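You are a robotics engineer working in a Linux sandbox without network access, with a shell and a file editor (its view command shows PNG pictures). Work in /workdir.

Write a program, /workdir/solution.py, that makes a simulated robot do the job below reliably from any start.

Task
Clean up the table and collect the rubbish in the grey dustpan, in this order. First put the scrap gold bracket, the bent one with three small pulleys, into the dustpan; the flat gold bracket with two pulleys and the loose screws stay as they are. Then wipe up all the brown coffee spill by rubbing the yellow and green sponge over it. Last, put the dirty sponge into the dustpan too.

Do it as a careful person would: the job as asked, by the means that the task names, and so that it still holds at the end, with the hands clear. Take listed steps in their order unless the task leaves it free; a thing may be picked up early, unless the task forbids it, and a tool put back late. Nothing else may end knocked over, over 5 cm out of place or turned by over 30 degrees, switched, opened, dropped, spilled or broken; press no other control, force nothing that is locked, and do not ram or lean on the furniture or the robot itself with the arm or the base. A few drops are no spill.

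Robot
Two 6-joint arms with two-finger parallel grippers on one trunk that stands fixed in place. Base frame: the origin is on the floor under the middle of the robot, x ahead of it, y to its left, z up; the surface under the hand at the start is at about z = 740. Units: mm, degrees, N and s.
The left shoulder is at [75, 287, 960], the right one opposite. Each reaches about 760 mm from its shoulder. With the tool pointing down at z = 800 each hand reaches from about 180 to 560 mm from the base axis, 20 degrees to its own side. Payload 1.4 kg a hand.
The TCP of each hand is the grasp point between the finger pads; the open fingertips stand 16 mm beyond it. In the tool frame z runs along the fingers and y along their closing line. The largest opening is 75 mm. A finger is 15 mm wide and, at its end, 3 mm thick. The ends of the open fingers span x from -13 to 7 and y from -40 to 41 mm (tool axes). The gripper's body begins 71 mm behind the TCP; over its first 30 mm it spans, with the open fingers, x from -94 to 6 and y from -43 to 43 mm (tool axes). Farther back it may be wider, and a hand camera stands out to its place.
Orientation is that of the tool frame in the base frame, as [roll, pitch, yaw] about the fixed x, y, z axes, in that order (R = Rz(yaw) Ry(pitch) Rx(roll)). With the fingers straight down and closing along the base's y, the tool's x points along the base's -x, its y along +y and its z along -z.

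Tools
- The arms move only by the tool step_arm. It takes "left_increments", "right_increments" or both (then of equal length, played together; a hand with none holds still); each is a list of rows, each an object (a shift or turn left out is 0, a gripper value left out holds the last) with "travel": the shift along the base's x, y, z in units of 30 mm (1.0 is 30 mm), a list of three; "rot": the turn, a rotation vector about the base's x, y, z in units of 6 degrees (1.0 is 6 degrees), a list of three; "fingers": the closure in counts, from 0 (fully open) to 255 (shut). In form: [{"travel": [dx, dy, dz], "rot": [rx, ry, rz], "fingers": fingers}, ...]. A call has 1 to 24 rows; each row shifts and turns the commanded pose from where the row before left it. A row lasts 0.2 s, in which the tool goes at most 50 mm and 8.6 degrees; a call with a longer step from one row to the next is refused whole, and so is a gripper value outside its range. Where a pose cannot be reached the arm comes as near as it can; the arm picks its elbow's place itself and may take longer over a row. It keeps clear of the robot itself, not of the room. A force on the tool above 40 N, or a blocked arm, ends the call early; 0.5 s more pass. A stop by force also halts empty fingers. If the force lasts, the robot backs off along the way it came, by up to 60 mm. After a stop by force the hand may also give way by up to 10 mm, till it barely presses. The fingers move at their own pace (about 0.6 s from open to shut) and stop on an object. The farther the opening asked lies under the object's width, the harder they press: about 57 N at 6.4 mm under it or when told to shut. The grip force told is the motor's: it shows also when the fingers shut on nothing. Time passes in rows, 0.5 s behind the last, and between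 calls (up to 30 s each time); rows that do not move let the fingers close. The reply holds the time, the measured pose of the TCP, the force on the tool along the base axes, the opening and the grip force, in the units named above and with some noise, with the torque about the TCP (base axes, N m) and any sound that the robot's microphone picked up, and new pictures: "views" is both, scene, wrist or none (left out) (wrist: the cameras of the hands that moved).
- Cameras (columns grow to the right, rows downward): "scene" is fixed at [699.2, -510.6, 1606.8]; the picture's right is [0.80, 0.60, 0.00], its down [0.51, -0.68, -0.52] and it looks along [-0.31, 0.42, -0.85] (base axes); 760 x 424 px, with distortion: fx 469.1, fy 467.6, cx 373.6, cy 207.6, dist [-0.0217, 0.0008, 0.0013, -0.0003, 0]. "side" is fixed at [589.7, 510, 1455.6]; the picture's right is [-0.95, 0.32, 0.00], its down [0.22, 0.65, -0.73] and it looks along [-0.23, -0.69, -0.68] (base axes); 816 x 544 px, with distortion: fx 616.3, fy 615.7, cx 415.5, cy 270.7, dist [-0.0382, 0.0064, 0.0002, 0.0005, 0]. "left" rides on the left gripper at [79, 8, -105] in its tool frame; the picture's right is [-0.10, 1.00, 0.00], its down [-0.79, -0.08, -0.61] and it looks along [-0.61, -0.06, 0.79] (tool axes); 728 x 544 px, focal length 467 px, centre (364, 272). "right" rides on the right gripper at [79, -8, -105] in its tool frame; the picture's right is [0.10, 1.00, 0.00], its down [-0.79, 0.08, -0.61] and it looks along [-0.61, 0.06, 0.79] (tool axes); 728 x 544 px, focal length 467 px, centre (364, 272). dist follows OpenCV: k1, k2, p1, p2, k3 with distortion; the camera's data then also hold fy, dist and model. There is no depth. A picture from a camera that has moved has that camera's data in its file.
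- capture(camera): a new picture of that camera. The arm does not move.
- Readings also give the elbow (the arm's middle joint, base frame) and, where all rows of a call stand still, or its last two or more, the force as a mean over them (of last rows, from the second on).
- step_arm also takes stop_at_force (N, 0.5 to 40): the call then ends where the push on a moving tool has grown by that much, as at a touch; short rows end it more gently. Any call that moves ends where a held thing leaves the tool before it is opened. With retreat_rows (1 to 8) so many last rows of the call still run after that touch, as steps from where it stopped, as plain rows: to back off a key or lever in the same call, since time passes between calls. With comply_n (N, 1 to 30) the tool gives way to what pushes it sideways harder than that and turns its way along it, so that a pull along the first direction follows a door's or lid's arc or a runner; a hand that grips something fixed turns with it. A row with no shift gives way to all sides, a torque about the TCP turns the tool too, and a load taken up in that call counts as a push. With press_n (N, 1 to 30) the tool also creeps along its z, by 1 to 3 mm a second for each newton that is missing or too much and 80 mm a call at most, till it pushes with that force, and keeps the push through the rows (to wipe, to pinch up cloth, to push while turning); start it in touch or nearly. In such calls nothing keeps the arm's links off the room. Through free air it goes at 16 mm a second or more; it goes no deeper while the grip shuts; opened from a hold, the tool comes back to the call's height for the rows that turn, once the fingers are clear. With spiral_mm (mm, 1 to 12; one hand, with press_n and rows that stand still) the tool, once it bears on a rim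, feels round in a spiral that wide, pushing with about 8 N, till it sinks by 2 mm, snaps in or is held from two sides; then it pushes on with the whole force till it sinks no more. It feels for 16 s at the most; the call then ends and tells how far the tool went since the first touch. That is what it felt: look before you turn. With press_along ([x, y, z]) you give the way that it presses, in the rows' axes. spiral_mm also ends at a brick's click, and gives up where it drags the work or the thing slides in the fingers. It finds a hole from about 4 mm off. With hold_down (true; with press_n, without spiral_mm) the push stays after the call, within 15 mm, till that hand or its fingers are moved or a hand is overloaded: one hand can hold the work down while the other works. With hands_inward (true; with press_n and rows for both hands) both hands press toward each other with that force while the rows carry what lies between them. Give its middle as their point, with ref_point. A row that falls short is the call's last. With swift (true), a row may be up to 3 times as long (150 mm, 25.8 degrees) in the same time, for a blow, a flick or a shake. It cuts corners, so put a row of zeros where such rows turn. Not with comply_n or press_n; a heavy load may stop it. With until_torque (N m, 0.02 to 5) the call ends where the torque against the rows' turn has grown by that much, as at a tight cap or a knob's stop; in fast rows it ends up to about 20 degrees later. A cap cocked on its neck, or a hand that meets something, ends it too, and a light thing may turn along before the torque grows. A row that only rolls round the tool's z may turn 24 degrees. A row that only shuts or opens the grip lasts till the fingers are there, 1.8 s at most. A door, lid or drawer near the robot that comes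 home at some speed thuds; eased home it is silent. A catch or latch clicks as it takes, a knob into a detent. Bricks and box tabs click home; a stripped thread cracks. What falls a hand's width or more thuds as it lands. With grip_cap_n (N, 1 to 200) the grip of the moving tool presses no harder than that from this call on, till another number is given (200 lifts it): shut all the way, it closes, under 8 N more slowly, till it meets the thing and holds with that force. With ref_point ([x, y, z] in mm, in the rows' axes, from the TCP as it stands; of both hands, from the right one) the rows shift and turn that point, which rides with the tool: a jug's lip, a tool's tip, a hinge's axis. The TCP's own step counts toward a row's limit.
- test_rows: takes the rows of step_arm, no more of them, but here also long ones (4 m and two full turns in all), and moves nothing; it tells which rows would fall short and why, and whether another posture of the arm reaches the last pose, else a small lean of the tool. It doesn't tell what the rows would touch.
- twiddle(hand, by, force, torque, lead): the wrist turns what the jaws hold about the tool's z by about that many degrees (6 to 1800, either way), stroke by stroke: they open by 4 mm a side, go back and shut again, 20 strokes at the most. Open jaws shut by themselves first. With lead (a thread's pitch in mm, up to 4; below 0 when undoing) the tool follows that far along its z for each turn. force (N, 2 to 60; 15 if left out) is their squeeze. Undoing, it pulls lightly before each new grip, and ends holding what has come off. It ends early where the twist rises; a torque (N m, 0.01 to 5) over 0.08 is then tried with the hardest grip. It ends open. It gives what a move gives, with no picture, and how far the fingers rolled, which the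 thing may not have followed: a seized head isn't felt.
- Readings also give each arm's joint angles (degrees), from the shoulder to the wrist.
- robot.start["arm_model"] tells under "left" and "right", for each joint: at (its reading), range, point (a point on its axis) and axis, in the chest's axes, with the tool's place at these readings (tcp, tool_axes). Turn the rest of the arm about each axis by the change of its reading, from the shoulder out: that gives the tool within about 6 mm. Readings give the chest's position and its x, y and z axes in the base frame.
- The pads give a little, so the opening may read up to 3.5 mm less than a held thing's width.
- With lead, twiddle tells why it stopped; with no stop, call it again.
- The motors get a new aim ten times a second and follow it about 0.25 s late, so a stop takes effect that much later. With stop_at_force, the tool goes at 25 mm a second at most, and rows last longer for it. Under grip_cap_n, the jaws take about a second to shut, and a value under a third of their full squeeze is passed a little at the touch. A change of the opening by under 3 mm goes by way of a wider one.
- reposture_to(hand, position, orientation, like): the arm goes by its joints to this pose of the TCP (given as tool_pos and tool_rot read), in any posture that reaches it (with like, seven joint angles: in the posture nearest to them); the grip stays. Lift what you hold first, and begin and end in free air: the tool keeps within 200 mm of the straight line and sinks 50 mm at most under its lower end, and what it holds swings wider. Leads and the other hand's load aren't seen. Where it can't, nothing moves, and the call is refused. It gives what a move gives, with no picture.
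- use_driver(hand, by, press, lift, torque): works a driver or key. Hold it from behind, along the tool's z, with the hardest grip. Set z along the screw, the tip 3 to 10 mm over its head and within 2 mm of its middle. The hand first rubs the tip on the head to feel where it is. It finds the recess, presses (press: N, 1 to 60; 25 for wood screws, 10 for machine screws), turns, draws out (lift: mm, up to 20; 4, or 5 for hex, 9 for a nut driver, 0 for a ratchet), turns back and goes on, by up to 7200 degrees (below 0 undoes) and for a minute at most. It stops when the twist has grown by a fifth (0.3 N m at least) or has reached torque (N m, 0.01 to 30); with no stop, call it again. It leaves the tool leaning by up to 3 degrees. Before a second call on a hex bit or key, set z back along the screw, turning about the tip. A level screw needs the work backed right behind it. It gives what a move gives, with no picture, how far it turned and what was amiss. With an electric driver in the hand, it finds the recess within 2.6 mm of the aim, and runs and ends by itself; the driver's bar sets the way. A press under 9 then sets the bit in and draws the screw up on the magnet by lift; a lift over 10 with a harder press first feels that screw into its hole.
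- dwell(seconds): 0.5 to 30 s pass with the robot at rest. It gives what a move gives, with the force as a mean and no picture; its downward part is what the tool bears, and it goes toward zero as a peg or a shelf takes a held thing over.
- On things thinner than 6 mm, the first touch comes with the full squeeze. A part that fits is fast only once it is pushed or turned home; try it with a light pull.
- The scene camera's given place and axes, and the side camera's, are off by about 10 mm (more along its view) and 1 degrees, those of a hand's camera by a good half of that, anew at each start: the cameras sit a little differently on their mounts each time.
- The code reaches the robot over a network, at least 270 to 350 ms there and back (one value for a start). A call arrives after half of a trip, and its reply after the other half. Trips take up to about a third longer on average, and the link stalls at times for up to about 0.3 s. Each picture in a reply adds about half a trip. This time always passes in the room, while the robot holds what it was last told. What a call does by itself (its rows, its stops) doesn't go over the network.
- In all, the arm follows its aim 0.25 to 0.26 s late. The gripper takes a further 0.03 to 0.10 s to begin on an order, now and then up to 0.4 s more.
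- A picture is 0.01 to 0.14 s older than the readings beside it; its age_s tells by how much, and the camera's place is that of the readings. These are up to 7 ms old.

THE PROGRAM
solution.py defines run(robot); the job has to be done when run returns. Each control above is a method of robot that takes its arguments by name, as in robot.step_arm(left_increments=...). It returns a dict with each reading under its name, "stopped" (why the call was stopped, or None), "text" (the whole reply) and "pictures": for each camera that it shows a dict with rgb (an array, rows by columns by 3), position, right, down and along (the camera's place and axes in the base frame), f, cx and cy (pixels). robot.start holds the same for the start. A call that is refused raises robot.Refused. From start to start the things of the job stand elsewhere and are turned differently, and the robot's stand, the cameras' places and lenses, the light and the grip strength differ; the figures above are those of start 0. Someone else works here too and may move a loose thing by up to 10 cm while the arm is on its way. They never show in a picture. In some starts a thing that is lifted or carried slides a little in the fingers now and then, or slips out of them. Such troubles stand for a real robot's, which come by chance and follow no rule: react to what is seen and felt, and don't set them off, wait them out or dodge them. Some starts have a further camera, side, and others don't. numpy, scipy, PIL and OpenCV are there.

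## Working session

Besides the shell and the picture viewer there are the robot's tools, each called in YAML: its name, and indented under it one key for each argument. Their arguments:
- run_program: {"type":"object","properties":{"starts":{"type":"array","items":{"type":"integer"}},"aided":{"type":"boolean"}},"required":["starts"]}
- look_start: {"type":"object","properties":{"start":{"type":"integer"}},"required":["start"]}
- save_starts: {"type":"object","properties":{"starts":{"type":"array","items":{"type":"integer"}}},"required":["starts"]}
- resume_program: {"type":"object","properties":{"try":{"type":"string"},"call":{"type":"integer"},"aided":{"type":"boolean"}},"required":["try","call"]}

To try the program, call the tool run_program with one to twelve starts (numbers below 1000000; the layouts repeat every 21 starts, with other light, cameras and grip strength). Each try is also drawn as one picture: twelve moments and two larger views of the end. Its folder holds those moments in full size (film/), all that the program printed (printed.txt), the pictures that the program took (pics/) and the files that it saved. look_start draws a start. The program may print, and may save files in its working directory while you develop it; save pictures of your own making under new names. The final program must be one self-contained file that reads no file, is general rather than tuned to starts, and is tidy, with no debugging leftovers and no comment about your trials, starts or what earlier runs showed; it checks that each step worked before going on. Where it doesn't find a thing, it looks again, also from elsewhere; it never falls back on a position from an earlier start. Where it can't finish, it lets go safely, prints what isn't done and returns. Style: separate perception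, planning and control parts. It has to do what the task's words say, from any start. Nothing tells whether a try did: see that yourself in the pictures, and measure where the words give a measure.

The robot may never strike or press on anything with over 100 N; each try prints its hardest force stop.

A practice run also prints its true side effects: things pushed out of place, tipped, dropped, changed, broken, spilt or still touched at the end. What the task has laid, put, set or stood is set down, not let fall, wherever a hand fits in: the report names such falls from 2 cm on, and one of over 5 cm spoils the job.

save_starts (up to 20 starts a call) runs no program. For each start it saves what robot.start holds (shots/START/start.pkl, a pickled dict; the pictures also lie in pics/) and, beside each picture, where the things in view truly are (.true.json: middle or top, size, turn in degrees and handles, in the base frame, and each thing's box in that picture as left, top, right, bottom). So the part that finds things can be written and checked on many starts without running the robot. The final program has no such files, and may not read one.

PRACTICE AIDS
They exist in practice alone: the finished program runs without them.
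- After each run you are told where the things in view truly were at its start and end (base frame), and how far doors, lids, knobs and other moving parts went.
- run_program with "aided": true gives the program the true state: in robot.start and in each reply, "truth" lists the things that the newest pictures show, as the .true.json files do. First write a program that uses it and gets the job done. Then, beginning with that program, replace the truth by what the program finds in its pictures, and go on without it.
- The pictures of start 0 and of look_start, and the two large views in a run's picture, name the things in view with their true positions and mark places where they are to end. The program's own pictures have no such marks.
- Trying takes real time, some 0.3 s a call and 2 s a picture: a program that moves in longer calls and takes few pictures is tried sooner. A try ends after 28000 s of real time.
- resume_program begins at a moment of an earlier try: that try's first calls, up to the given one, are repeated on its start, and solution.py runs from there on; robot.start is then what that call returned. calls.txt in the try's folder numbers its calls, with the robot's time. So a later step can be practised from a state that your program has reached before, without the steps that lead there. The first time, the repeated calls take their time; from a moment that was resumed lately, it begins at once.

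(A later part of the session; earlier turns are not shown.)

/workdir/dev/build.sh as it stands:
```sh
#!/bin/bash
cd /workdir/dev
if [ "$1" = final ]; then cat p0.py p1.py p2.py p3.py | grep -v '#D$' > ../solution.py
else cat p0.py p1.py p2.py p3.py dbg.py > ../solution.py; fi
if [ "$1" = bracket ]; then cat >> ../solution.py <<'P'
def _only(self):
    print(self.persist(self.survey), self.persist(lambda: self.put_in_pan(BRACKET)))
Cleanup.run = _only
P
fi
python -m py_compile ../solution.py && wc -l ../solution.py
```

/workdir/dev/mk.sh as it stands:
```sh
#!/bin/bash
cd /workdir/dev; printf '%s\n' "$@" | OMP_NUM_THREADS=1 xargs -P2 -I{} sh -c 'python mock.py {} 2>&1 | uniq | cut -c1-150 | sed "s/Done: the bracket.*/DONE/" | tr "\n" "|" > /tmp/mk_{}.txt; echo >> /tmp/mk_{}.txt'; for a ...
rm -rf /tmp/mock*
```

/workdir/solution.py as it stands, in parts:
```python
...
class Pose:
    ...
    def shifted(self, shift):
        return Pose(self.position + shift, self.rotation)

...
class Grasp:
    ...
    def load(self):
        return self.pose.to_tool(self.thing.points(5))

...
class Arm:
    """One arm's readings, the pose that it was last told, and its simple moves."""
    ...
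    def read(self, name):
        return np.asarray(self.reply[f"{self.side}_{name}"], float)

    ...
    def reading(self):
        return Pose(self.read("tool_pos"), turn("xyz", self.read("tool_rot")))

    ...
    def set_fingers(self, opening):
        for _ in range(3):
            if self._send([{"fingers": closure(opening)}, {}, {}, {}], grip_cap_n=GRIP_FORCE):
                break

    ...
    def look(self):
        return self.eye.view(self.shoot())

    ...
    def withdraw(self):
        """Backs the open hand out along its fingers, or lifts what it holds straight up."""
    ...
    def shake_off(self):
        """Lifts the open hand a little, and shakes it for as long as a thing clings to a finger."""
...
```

View /workdir/dev/pics/a.png

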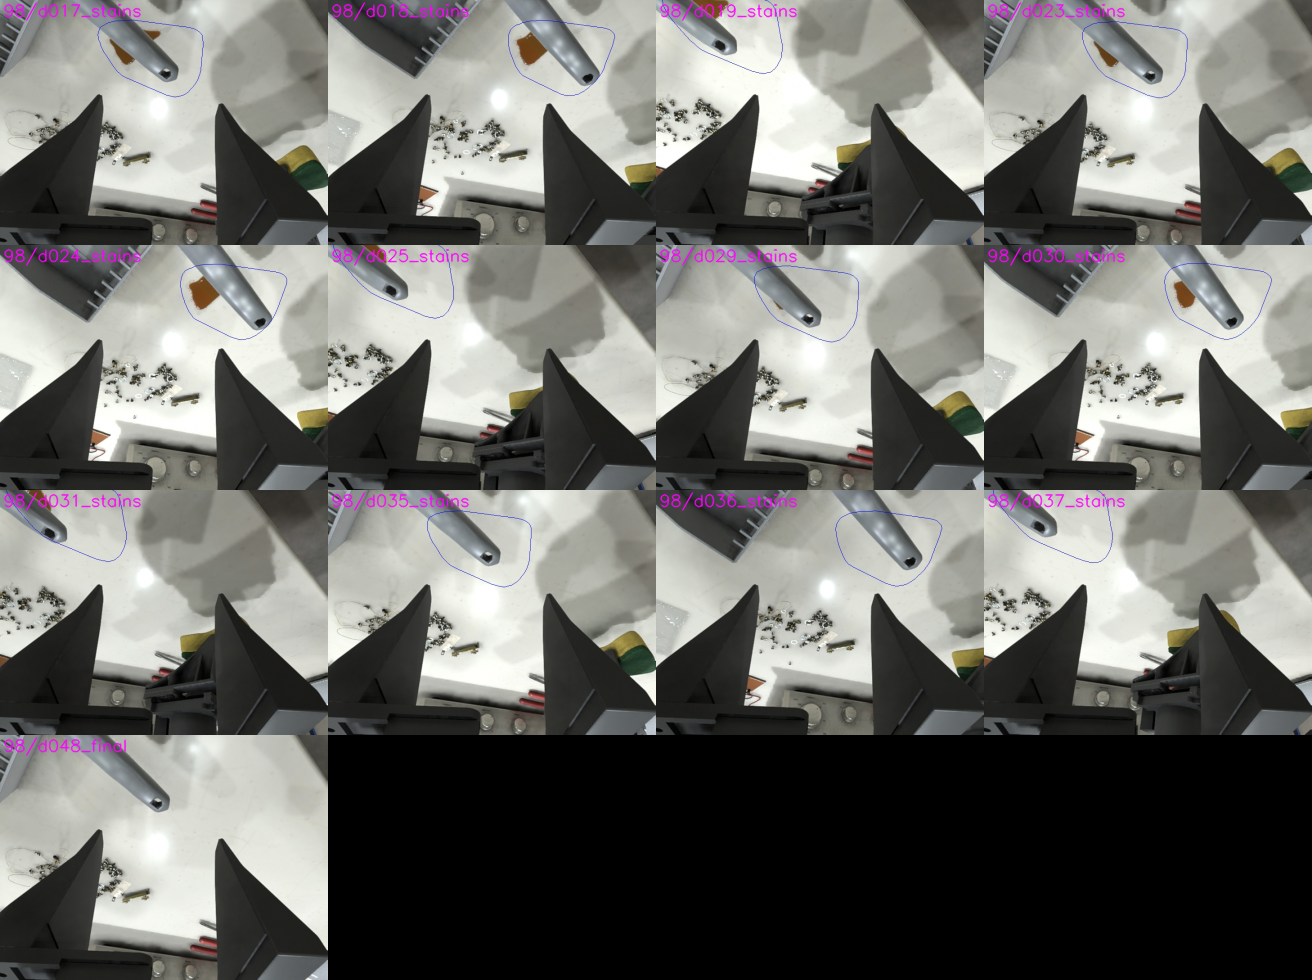

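```bash
cd /workdir/dev; cat bs.sh mw.sh; sed -n 1,60p dbg.py | cut -c1-220; sed -n 62,68p ../runs/055_start106/calls.txt | cut -c1-200; ls ../runs | tail -40 | tr '\n' ' '
```

```text
#!/bin/bash
for r in $(cd /workdir/runs; ls -d $1); do echo == $r; /workdir/dev/nt.sh $r "${2:-plan|touch|held|TROUBLE|set down|miss|offset}" 230 | sed 's/ at \[[^]]*\]//; s/(\[.*True//; s/(\[.*False//; s/the right arm was stopped: stopped in//; s/; the commanded.*//; s/ thing yaw [-0-9.]*//; s/ None//; s/bracket //' | tr '\n' '|'; echo; done
python - <<'P'
open('/workdir/solution.py','w').write(open('/workdir/dev/w.py').read().replace('    #BODY\n',open('/workdir/dev/body.txt').read()))
P


import os, pickle, time, traceback
np.set_printoptions(precision=1, suppress=True, linewidth=250)
_TR = open('trace.txt', 'w'); _TRUTH = {}; _N = [0, 0]; _LOG = []
_NAMES = {'bracket': 'three pulley bracket', 'sponge': 'sponge', 'pan': 'dustpan'}
def note(*a):
    print('#', *[round(float(x), 2) if isinstance(x, (float, np.floating)) else x for x in a], file=_TR, flush=True)
def trace(arm, rows, options):
    r = arm.reply; s, w = arm.command.way_to(arm.reading)
    extra = [l for l in r['text'].split('\n') if not l.startswith(('t:', 'left_', 'right_', 'chest', 'truth')) and 'allow a turn' not in l]
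    print(_N[1], arm.side[0], 't', r['t'], 'n', len(rows), 'p', arm.reading.position, 'e', s, w, 'f', arm.read('ft_force'), 'w', arm.opening, arm.read('grip_force'), 'sl %.0f' % arm.reach.slack(arm.command), r['stopped']
def _save(tag, im):
    _N[0] += 1; cv2.imwrite('d%03d_%s.jpg' % (_N[0], tag), np.ascontiguousarray(im[..., ::-1]))
_vi = View.__init__
def _init(self, picture, *a, **k):
    _vi(self, picture, *a, **k); self.rgb = np.asarray(picture['rgb'], np.uint8)
View.__init__ = _init
def _yaw(t):
    if 'yaw' in t: return t['yaw']
    if 'corners' not in t: return 0
    k = np.array(t['corners'], float); e = max([k[1] - k[0], k[2] - k[1]], key=lambda v: np.hypot(*v[:2])); return np.degrees(np.arctan2(e[1], e[0]))
def check(name, thing, tag='', view=None, arm=None):
    t = _TRUTH.get(_NAMES[name]); e = ''
    if t and thing is not None:
        c = thing.origin if name == 'pan' else thing.centre
        e = ('err', c - t['centre'], 'yaw', round(float(skew(thing.yaw, _yaw(t)))))
    if t and arm: e = ('in hand', arm.pose.to_tool(np.array(t['centre'])), 'thought', arm.grasp.pose.to_tool(arm.grasp.thing.centre))
    note('check', name, tag, thing and (getattr(thing, 'centre', getattr(thing, 'origin', 0)), round(float(thing.yaw)), np.array(getattr(thing, 'size', 0)), bool(getattr(thing, 'whole', 1))), *e)
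    if view is not None:
        im = view.rgb.copy(); im[cv2.morphologyEx(view.visible, cv2.MORPH_GRADIENT, disc(1)) > 0] = (0, 90, 255)
        if thing is not None and thing.shape:
            for q in thing.parts(): cv2.polylines(im, [cv2.convexHull(np.int32(view.project(q)))], True, (255, 0, 0))
        elif thing is not None:
            for k in (0, 1): cv2.polylines(im, [np.int32(view.project(thing.points()[np.array([0, 2, 6, 4]) + k]))], True, (255, 0, 0))
        _save(name + '_' + tag.split()[0], im)
def show_grasp(job, arm, g):
    note('plan', arm.side, g.kind.name, 'open', g.grip.opening, 'cost', g.cost, 'at', g.pose.position, 'posture', arm.reach.posture(g.pose), 'zxy', Rotation.from_matrix(g.pose.rotation @ FINGERS_DOWN).as_euler('ZXY', deg
    H = job.terrain(without=g.kind).heights; im = cv2.resize(np.dstack([np.uint8(255 - H * 3.5)] * 3), None, fx=2, fy=2)
    for P, col in ((g.pose.to_base(hand_points(g.grip.opening)), None), (g.thing.points(5), (0, 160, 0))):
        for p in P[np.argsort(-P[:, 2])]:
            u = (p[:2] - BENCH.low) / BENCH.cell * 2; h = int(np.clip((p[2] - TABLE_Z) * 4, 0, 255))
            cv2.circle(im, (int(u[1]), int(u[0])), 1, col or (255 - h, 0, h), -1)
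    _save('plan', im[::-1, ::-1])
def show_stains(view, spill, stains, share):
    note('stains', len(stains), share); im = view.rgb.copy()
    cv2.polylines(im, [np.int32(view.project(spill.centre + (spill.outline - spill.centre) * 1.3))], True, (0, 0, 255))
    for u in np.int32(view.project(stains[::7])): cv2.circle(im, tuple(map(int, u)), 0, (255, 0, 0))
    _save('stains', im)
def _safe(f):
    def g(*a, **k):
        try: f(*a, **k)
        except Exception as e: print('hook', f.__name__, repr(e))
    return g
trace, check, show_grasp, show_stains = map(_safe, (trace, check, show_grasp, show_stains))
class _Robot:
    def __init__(s, r): s.r = r; s.start = r.start; s.Refused = r.Refused; s._t(r.start)
    def _t(s, o):
        for t in o.get('truth') or []: _TRUTH[t['name']] = t
        if 'left_width' in o: s.last = o
62 97.0 s step_arm
63 98.0 s step_arm
64 99.8 s step_arm
65 100.8 s step_arm
66 102.0 s step_arm
67 103.0 s step_arm
68 104.0 s step_arm
051_start86 051_start87 051_start89 051_start90 051_start91 051_start93 051_start94 051_start95 052_start1000 052_start1001 052_start1002 052_start1003 052_start1004 052_start1005 052_start1006 052_start1007 052_start1008 052_start1009 052_start1012 052_start1016 053_start20001 053_start20002 053_start20003 053_start20005 053_start20013 053_start20016 054_start20002 054_start20005 055_start100 055_start101 055_start102 055_start103 055_start104 055_start105 055_start106 055_start107 055_start96 055_start97 055_start98 055_start99 
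```

```bash
cd /workdir/dev; ./build.sh final; python - <<'E'
import pickle, numpy as np
st = pickle.load(open('/workdir/shots/0/start.pkl','rb'))
pts = np.asarray(st['arm_model']['right']['point']).tolist()
open('/workdir/solution.py','a').write(f'''

def run(robot):
    robot.start.setdefault("arm_model", {{"right": {{"point": {pts}}}}})
    robot.start.setdefault("chest position", [0, 0, 960.0])
    arm = Arm(robot, "right")
    arm.command = arm.reading.shifted(-np.array([-0.7, -2, -5.1]))
    send = arm._send
    def logged(rows, **k):
        r = send(rows, **k)
        if len(rows) > 1: print(len(rows), arm.reading.position[2].round(1), arm.read("ft_force"), end=" | ")
        return r
    arm._send = logged
    arm.set_fingers(40.0)
    arm.shake_off()
    arm.withdraw()
    arm.look()
''')
E
```

```text
1767 ../solution.py
```

resume_program:
  try: "055_start106"
  call: 63
  aided: true

```text
start 106: the program ran to its end; ended at 159 s after 29 calls; force stops 0; side effects: dust sponge was laid on the spill, not wiped over it; picture: runs/056_start106/film.png
truly, at the start (base frame, mm): three pulley bracket middle [673.0, -182.0, 753.0], turned 127.0 degrees; dustpan middle [424.0, -361.0, 772.0], turned 92.0 degrees; sponge middle [360.0, 229.0, 756.0]; sorting tray middle [628.0, -335.0, 750.0], turned -90.0 degrees; 12.2 mm crowned washer middle [607.0, 52.0, 743.0], turned -19.0 degrees; dial cord pulley middle [681.0, -180.0, 756.0], turned to -0.0 degrees (shut 0.0, open 360.0); dial cord pulley middle [620.0, 122.0, 749.0], turned to -0.0 degrees (shut 0.0, open 360.0); dial cord pulley middle [685.0, -200.0, 744.0], turned to 0.0 degrees (shut 0.0, open 360.0); 13 mm flat washer middle [623.0, 29.0, 740.0], turned -39.0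 degrees; two pulley bracket middle [630.0, 110.0, 746.0], turned -90.0 degrees
truly, at the end (base frame, mm): three pulley bracket middle [498.0, -323.0, 757.0], turned 78.0 degrees; dustpan middle [426.0, -361.0, 772.0], turned 92.0 degrees; sponge middle [360.0, 229.0, 756.0]; dial cord pulley middle [505.0, -327.0, 760.0], turned to -0.3 degrees (shut 0.0, open 360.0); dial cord pulley middle [495.0, -328.0, 751.0], turned to 0.2 degrees (shut 0.0, open 360.0); dial cord pulley middle [491.0, -343.0, 748.0], turned to 0.3 degrees (shut 0.0, open 360.0); sorting tray middle [628.0, -335.0, 750.0], turned -90.0 degrees; 6 mm pan head screw middle [646.0, -59.0, 742.0], turned -158.0 degrees; snapped dial cord middle [647.0, -46.0, 751.0]; 5 mm pan head screw middle [636.0, -37.0, 742.0], turned -81.0 degrees; 5 mm pan head screw middle [660.0, -39.0, 742.0], turned 15.0 degrees; split washer middle [629.0, -16.0, 740.0], turned -28.0 degrees; bagged pot washer middle [772.0, -172.0, 741.0], turned -90.0 degrees; dial cord spring middle [664.0, -27.0, 742.0], turned -19.0 degrees; snapped dial cord middle [700.0, -48.0, 748.0]; pulled tuning knob middle [630.0, -600.0, 749.0], turned -90.0 degrees
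truly, parts that move: dial cord pulley turns from 0 (shut) to 360 (open) degrees: -0 at the start, -0 to -0 on the way, -0 at the end; dial cord pulley turns from 0 (shut) to 360 (open) degrees: -0 at the start, -0 to -0 on the way, -0 at the end; dial cord pulley turns from 0 (shut) to 360 (open) degrees: 0 at the start, 0 to 0 on the way, 0 at the end; dial cord pulley turns from 0 (shut) to 360 (open) degrees: -0 at the start, -0 to -0 on the way, -0 at the end; dial cord pulley turns from 0 (shut) to 360 (open) degrees: -0 at the start, -0 to -0 on the way, -0 at the end; parts scale tare button slides from 0 (shut) to 2 (open) mm: -0 at the start, -0 to -0 on the way, -0 at the end; dial cord pulley turns from 0 (shut) to 360 (open) degrees: -0.4 at the start, -0.4 to -0.4 on the way, -0.4 at the end; dial cord pulley turns from 0 (shut) to 360 (open) degrees: 0.4 at the start, 0.4 to 0.4 on the way, 0.4 at the end
4 764.1 [ 1.7  1.1 -1.4] | 2 774.0 [-1.6  0.   2.5] | 21 769.5 [1.2 0.5 0.6] | 21 770.0 [1.3 0.3 0.4] | 21 769.1 [ 0.3 -0.2  0.2] | 21 769.2 [ 1.3 -0.2  0.9] | 21 768.9 [1.2 0.3 0.1] | 21 768.5 [1.  0.6 0.8] | 21 769.2 [ 2.7 -0.5  0.2] | 7 816.9 [ 4.2 -0.2 -2.7] |
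```

```bash
cd /workdir/dev; ./build.sh; ./mk.sh 2:slipB,moveS 7:film; ./build.sh final; ./mk.sh 1 10; awk 'length>100' ../solution.py; grep -n '#D\|note(\|open(\|trace\|pickle\|check(\|show_' ../solution.py; echo ---; grep -n '#' ../solution.py | grep -v -- '-----' | cut -c1-130; python -m pyflakes ../solution.py 2>&1 | head; sed -n 58,185p p1.py
```

```text
1875 ../solution.py
== 2:slipB,moveS|TROUBLE the right arm was stopped: the held thing left the tool|TROUBLE the bracket is not in the hand|  shake|TROUBLE the sponge is no longer where it was seen|DONE|  calls 364 dirt 0 {'B': ([ 43., -62.]), 'S': ([47., 21.])} fall {'B': 5, 'S': 5} panhits 0 unused set() 43s|
== 7:film|  shake|TROUBLE some coffee is left on the table|DONE|  calls 337 dirt 0 {'B': ([ 47., -68.]), 'S': ([44., 19.])} fall {'B': 5, 'S': 5} panhits 0 unused set() 35s|
1767 ../solution.py
== 1|DONE|  calls 207 dirt 0 {'B': ([ 42., -71.]), 'S': ([44., 19.])} fall {'B': 5, 'S': 5} panhits 0 unused set() 24s|
== 10|DONE|  calls 219 dirt 0 {'B': ([ 44., -57.]), 'S': ([47., 40.])} fall {'B': 5, 'S': 5} panhits 0 unused set() 24s|
---
21:# The arm's links, and places on the hand in tool axes.
28:# The edges of a finger's pad: outward normal and distance from the TCP.
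32:# Cuts through a finger: z, least x, greatest x, thickness.
38:# The bent bracket's outline is wider than this, the flat one's slimmer.
40:# Its sheet metal as ranges of x, y and z: first the square tube at one end, then that tube's lug.
47:# The tilts and rolls in which it can come to rest.
51:# The dustpan in its own axes: x runs from the handle to the lip, z up from the table.
56:# Leaning fingers skid outward on the bench; going this last stretch straight down makes up for it.
66:# The gap left to the dustpan's handle; it narrows with each pass that leaves coffee under it.
68:# How far under the table's surface the soft arm is aimed while it rubs.
76:# Geometry
238:    dirt: np.ndarray  # places that are still to be wiped
325:# Perception
488:    # Shadows are slightly warmer than the lit table; the second term cancels that.
530:        # The scouring pad's green is a bluish one, though less so in deep shade.
800:# Planning
830:    skews: range      # angles between the thing's length and the finger pads
831:    slants: range     # slopes of the closing line
832:    pitches: range    # leans of the fingers about the closing line
833:    opening: float    # of the fingers before they close
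834:    tolerance: float  # of their place along the pads
844:    least_width: float  # of its outline
845:    tip_height: float   # of the fingertips over the table while they grip
846:    squeeze: float      # the opening asked while it is held, as a share of its width
847:    pan_places: tuple   # offsets from the dustpan's middle line
1001:        # The end that is not held swings as the fingers close, and would drag a cord along.
1056:    # Brushed from the side the handle swings a little; pushed on its end it would shift the pan.
1156:# Control
1163:# A fit that breaks down on a poor picture is a setback like any other.
1241:        # The robot reports a loss also when a thing merely settles between the fingers.
1382:    # ---- Looking and getting about
1487:    # ---- Picking up and setting down
1528:        # Its apparent size tells its distance, which is weighed against the hand's height.
1603:    # ---- What can be done with a grasp
1658:    # ---- The steps of the job
python3.13: No module named pyflakes
        local = (np.asarray(points, float) - self.origin) @ self.axes
        flat = local[..., :2] / np.maximum(local[..., 2:], 5.0)
        return flat * self._stretch(flat) * self.focal + self.middle

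    def rays(self, pixels):
        flat = bent = (np.asarray(pixels, float) - self.middle) / self.focal
        for _ in range(3):
            flat = bent / self._stretch(flat)
        return np.concatenate([flat, np.ones_like(flat[..., :1])], axis=-1) @ self.axes.T

    def to_plane(self, pixels, z=TABLE_Z):
        rays = self.rays(pixels)
        return self.origin + rays * (z - self.origin[2]) / np.minimum(rays[..., 2:], -1e-3)

    def top_down(self, layer, grid, z=TABLE_Z):
        pixels = self.project(grid.points(z)).astype(np.float32)
        return cv2.remap(layer, pixels[..., 0], pixels[..., 1], cv2.INTER_LINEAR)

    def pixel_size(self, point):
        return (point - self.origin) @ self.axes[:, 2] / self.focal[0]

    def silhouette(self, *parts):
        """A mask of convex parts, each given by its corners."""
        mask = np.zeros_like(self.visible)
        for corners in parts:
            pixels = np.clip(self.project(corners), -4000, 4000)
            cv2.fillConvexPoly(mask, cv2.convexHull(np.int32(pixels * 4)), 1, shift=2)
        return mask

    def filled(self, outline):
        return cv2.fillPoly(np.zeros_like(self.visible), [outline], 1) > 0

    def hide(self, parts, margin):
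        self.visible[grown(self.silhouette(*parts), margin)] = 0

    def share_in_sight(self, thing):
        return cv2.mean(self.visible, self.silhouette(*thing.parts() or [thing.points()]))[0]

    def outlines(self, mask):
        """The outline of each patch of a mask, and which of its points are true edges."""
        clear = cv2.erode(self.visible, disc(2))
        found, _ = cv2.findContours(np.uint8(mask) & self.visible, cv2.RETR_EXTERNAL,
                                    cv2.CHAIN_APPROX_NONE)
        found = [outline[:, 0] for outline in found if len(outline) >= 12]
        return [(outline, clear[outline[:, 1], outline[:, 0]] > 0) for outline in found]

    def coffee(self):
        return (self.red > 0.2) & (self.yellow > self.red) & (self.yellow < 3.5 * self.red)

    def green(self):
        return (self.red < -0.15) & (self.yellow > 0.08)

    def gold(self):
        return (self.yellow > 0.15) & (np.abs(self.red) < 0.06 + 0.18 * self.yellow)


def principal_box(points, smear):
    """Centre, direction, length and width of an outline that a slanting view has smeared."""
    moments = cv2.moments(np.float32(points[:, :2]))
    spread = np.array([[moments["mu20"], moments["mu11"]], [moments["mu11"], moments["mu02"]]])
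    spread = spread / moments["m00"] - np.outer(smear[:2], smear[:2]) / 16
    yaw = np.degrees(np.arctan2(2 * spread[0, 1], spread[0, 0] - spread[1, 1])) / 2
    axes = turn("Z", yaw)
    local = points @ axes
    length, width, _ = np.sqrt(np.maximum(np.ptp(local, axis=0) ** 2 - (smear @ axes) ** 2, 0))
    return axes @ (local.min(axis=0) + local.max(axis=0)) / 2, yaw, length, width


def find_spills(view):
    """The largest puddle of coffee with the smaller ones round it, if all of them are in sight."""
    patches = [(view.to_plane(outline), true.all())
               for outline, true in view.outlines(opened(view.coffee(), 1))]
    patches = [patch for patch in patches if in_work_area(patch[0].mean(axis=0))]
    largest = max((points for points, _ in patches), key=flat_area, default=None)
    if largest is None or flat_area(largest) < 1000:
        return []
    patches = [patch for patch in patches if apart(patch[0][::4, None], largest[::4]).min() < 15]
    outlines, whole = zip(*patches)
    return [Spill.around(np.vstack(outlines))] if all(whole) else []


def follow_spill(view, spill):
    """Where the middle of a known spill appears, though other things may hide most of it."""
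    grid = spill.surroundings(160)
    coffee = view.top_down(view.coffee() & view.visible, grid)
    warm = cv2.GaussianBlur(view.top_down(view.warm, grid), (0, 0), 1)
    bare = opened((warm > -0.03) & (warm < 0.2) & view.top_down(view.visible, grid), 4)
    pattern = cv2.GaussianBlur(np.float32(grid.filled(spill.outline)), (0, 0), 3)
    wet, dry = (cv2.filter2D(np.float32(mask), -1, pattern / pattern.sum(),
                             borderType=cv2.BORDER_CONSTANT).ravel() for mask in (coffee, bare))
    best = np.argmax(wet - dry)
    note("match", wet[best], dry[best])  #D
    return grid.points().reshape(-1, 3)[best] if wet[best] > 0.15 else None


def complete_spill(view, spill):
    """A known spill as this view shows it, if it shows more of it."""
    seen = [other for other in find_spills(view) if apart(other.centre, spill.centre) < 30]
    return max([spill, *seen], key=lambda option: flat_area(option.outline))


def find_stains(view, spill):
    """Places round a wiped spill that are still tinted, and the share of it that is in sight."""
    grid = spill.surroundings(100)
    wetted = grid.filled(spill.outline)
    seen = ~grown(view.top_down(view.visible, grid) == 0, 3)
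    if not seen[wetted].any():
        return np.empty((0, 3)), 0.0
    # Shadows are slightly warmer than the lit table; the second term cancels that.
    tint = view.warm + 0.1 * np.log(np.clip(view.light, 0.3, 1.0))
    tint = cv2.GaussianBlur(view.top_down(tint, grid), (0, 0), 1.2)
    tint -= np.median(tint[seen])
    foreign = grown(opened(view.top_down(np.uint8(view.green() | view.gold()), grid), 2), 8)
    film = opened(tint > 0.04, 2) & grown(wetted, 8)
    drops = (tint > 0.12) & (view.top_down(view.red, grid) > 0.07) & grown(wetted, 40)
    stains = grid.points()[(film | drops) & seen & ~foreign > 0]
    in_sight = float(np.mean((seen & (tint > -0.08))[wetted]))
    return stains if len(stains) >= 4 else stains[:0], in_sight


def fit_sponge(view, pixels, size, corner, yaws):
    """Fits a rounded box on the table to edge pixels; gives it and its mean misfit."""
    levels = np.array([view.to_plane(pixels, TABLE_Z + z) for z in np.linspace(1, size[2], 9)])
    core = np.array(size[:2]) / 2 - corner

    def misfit(pose):
        x, y, yaw, swell = pose
        beyond = np.abs((levels - [x, y, 0]) @ turn("Z", yaw))[..., :2] - core
```

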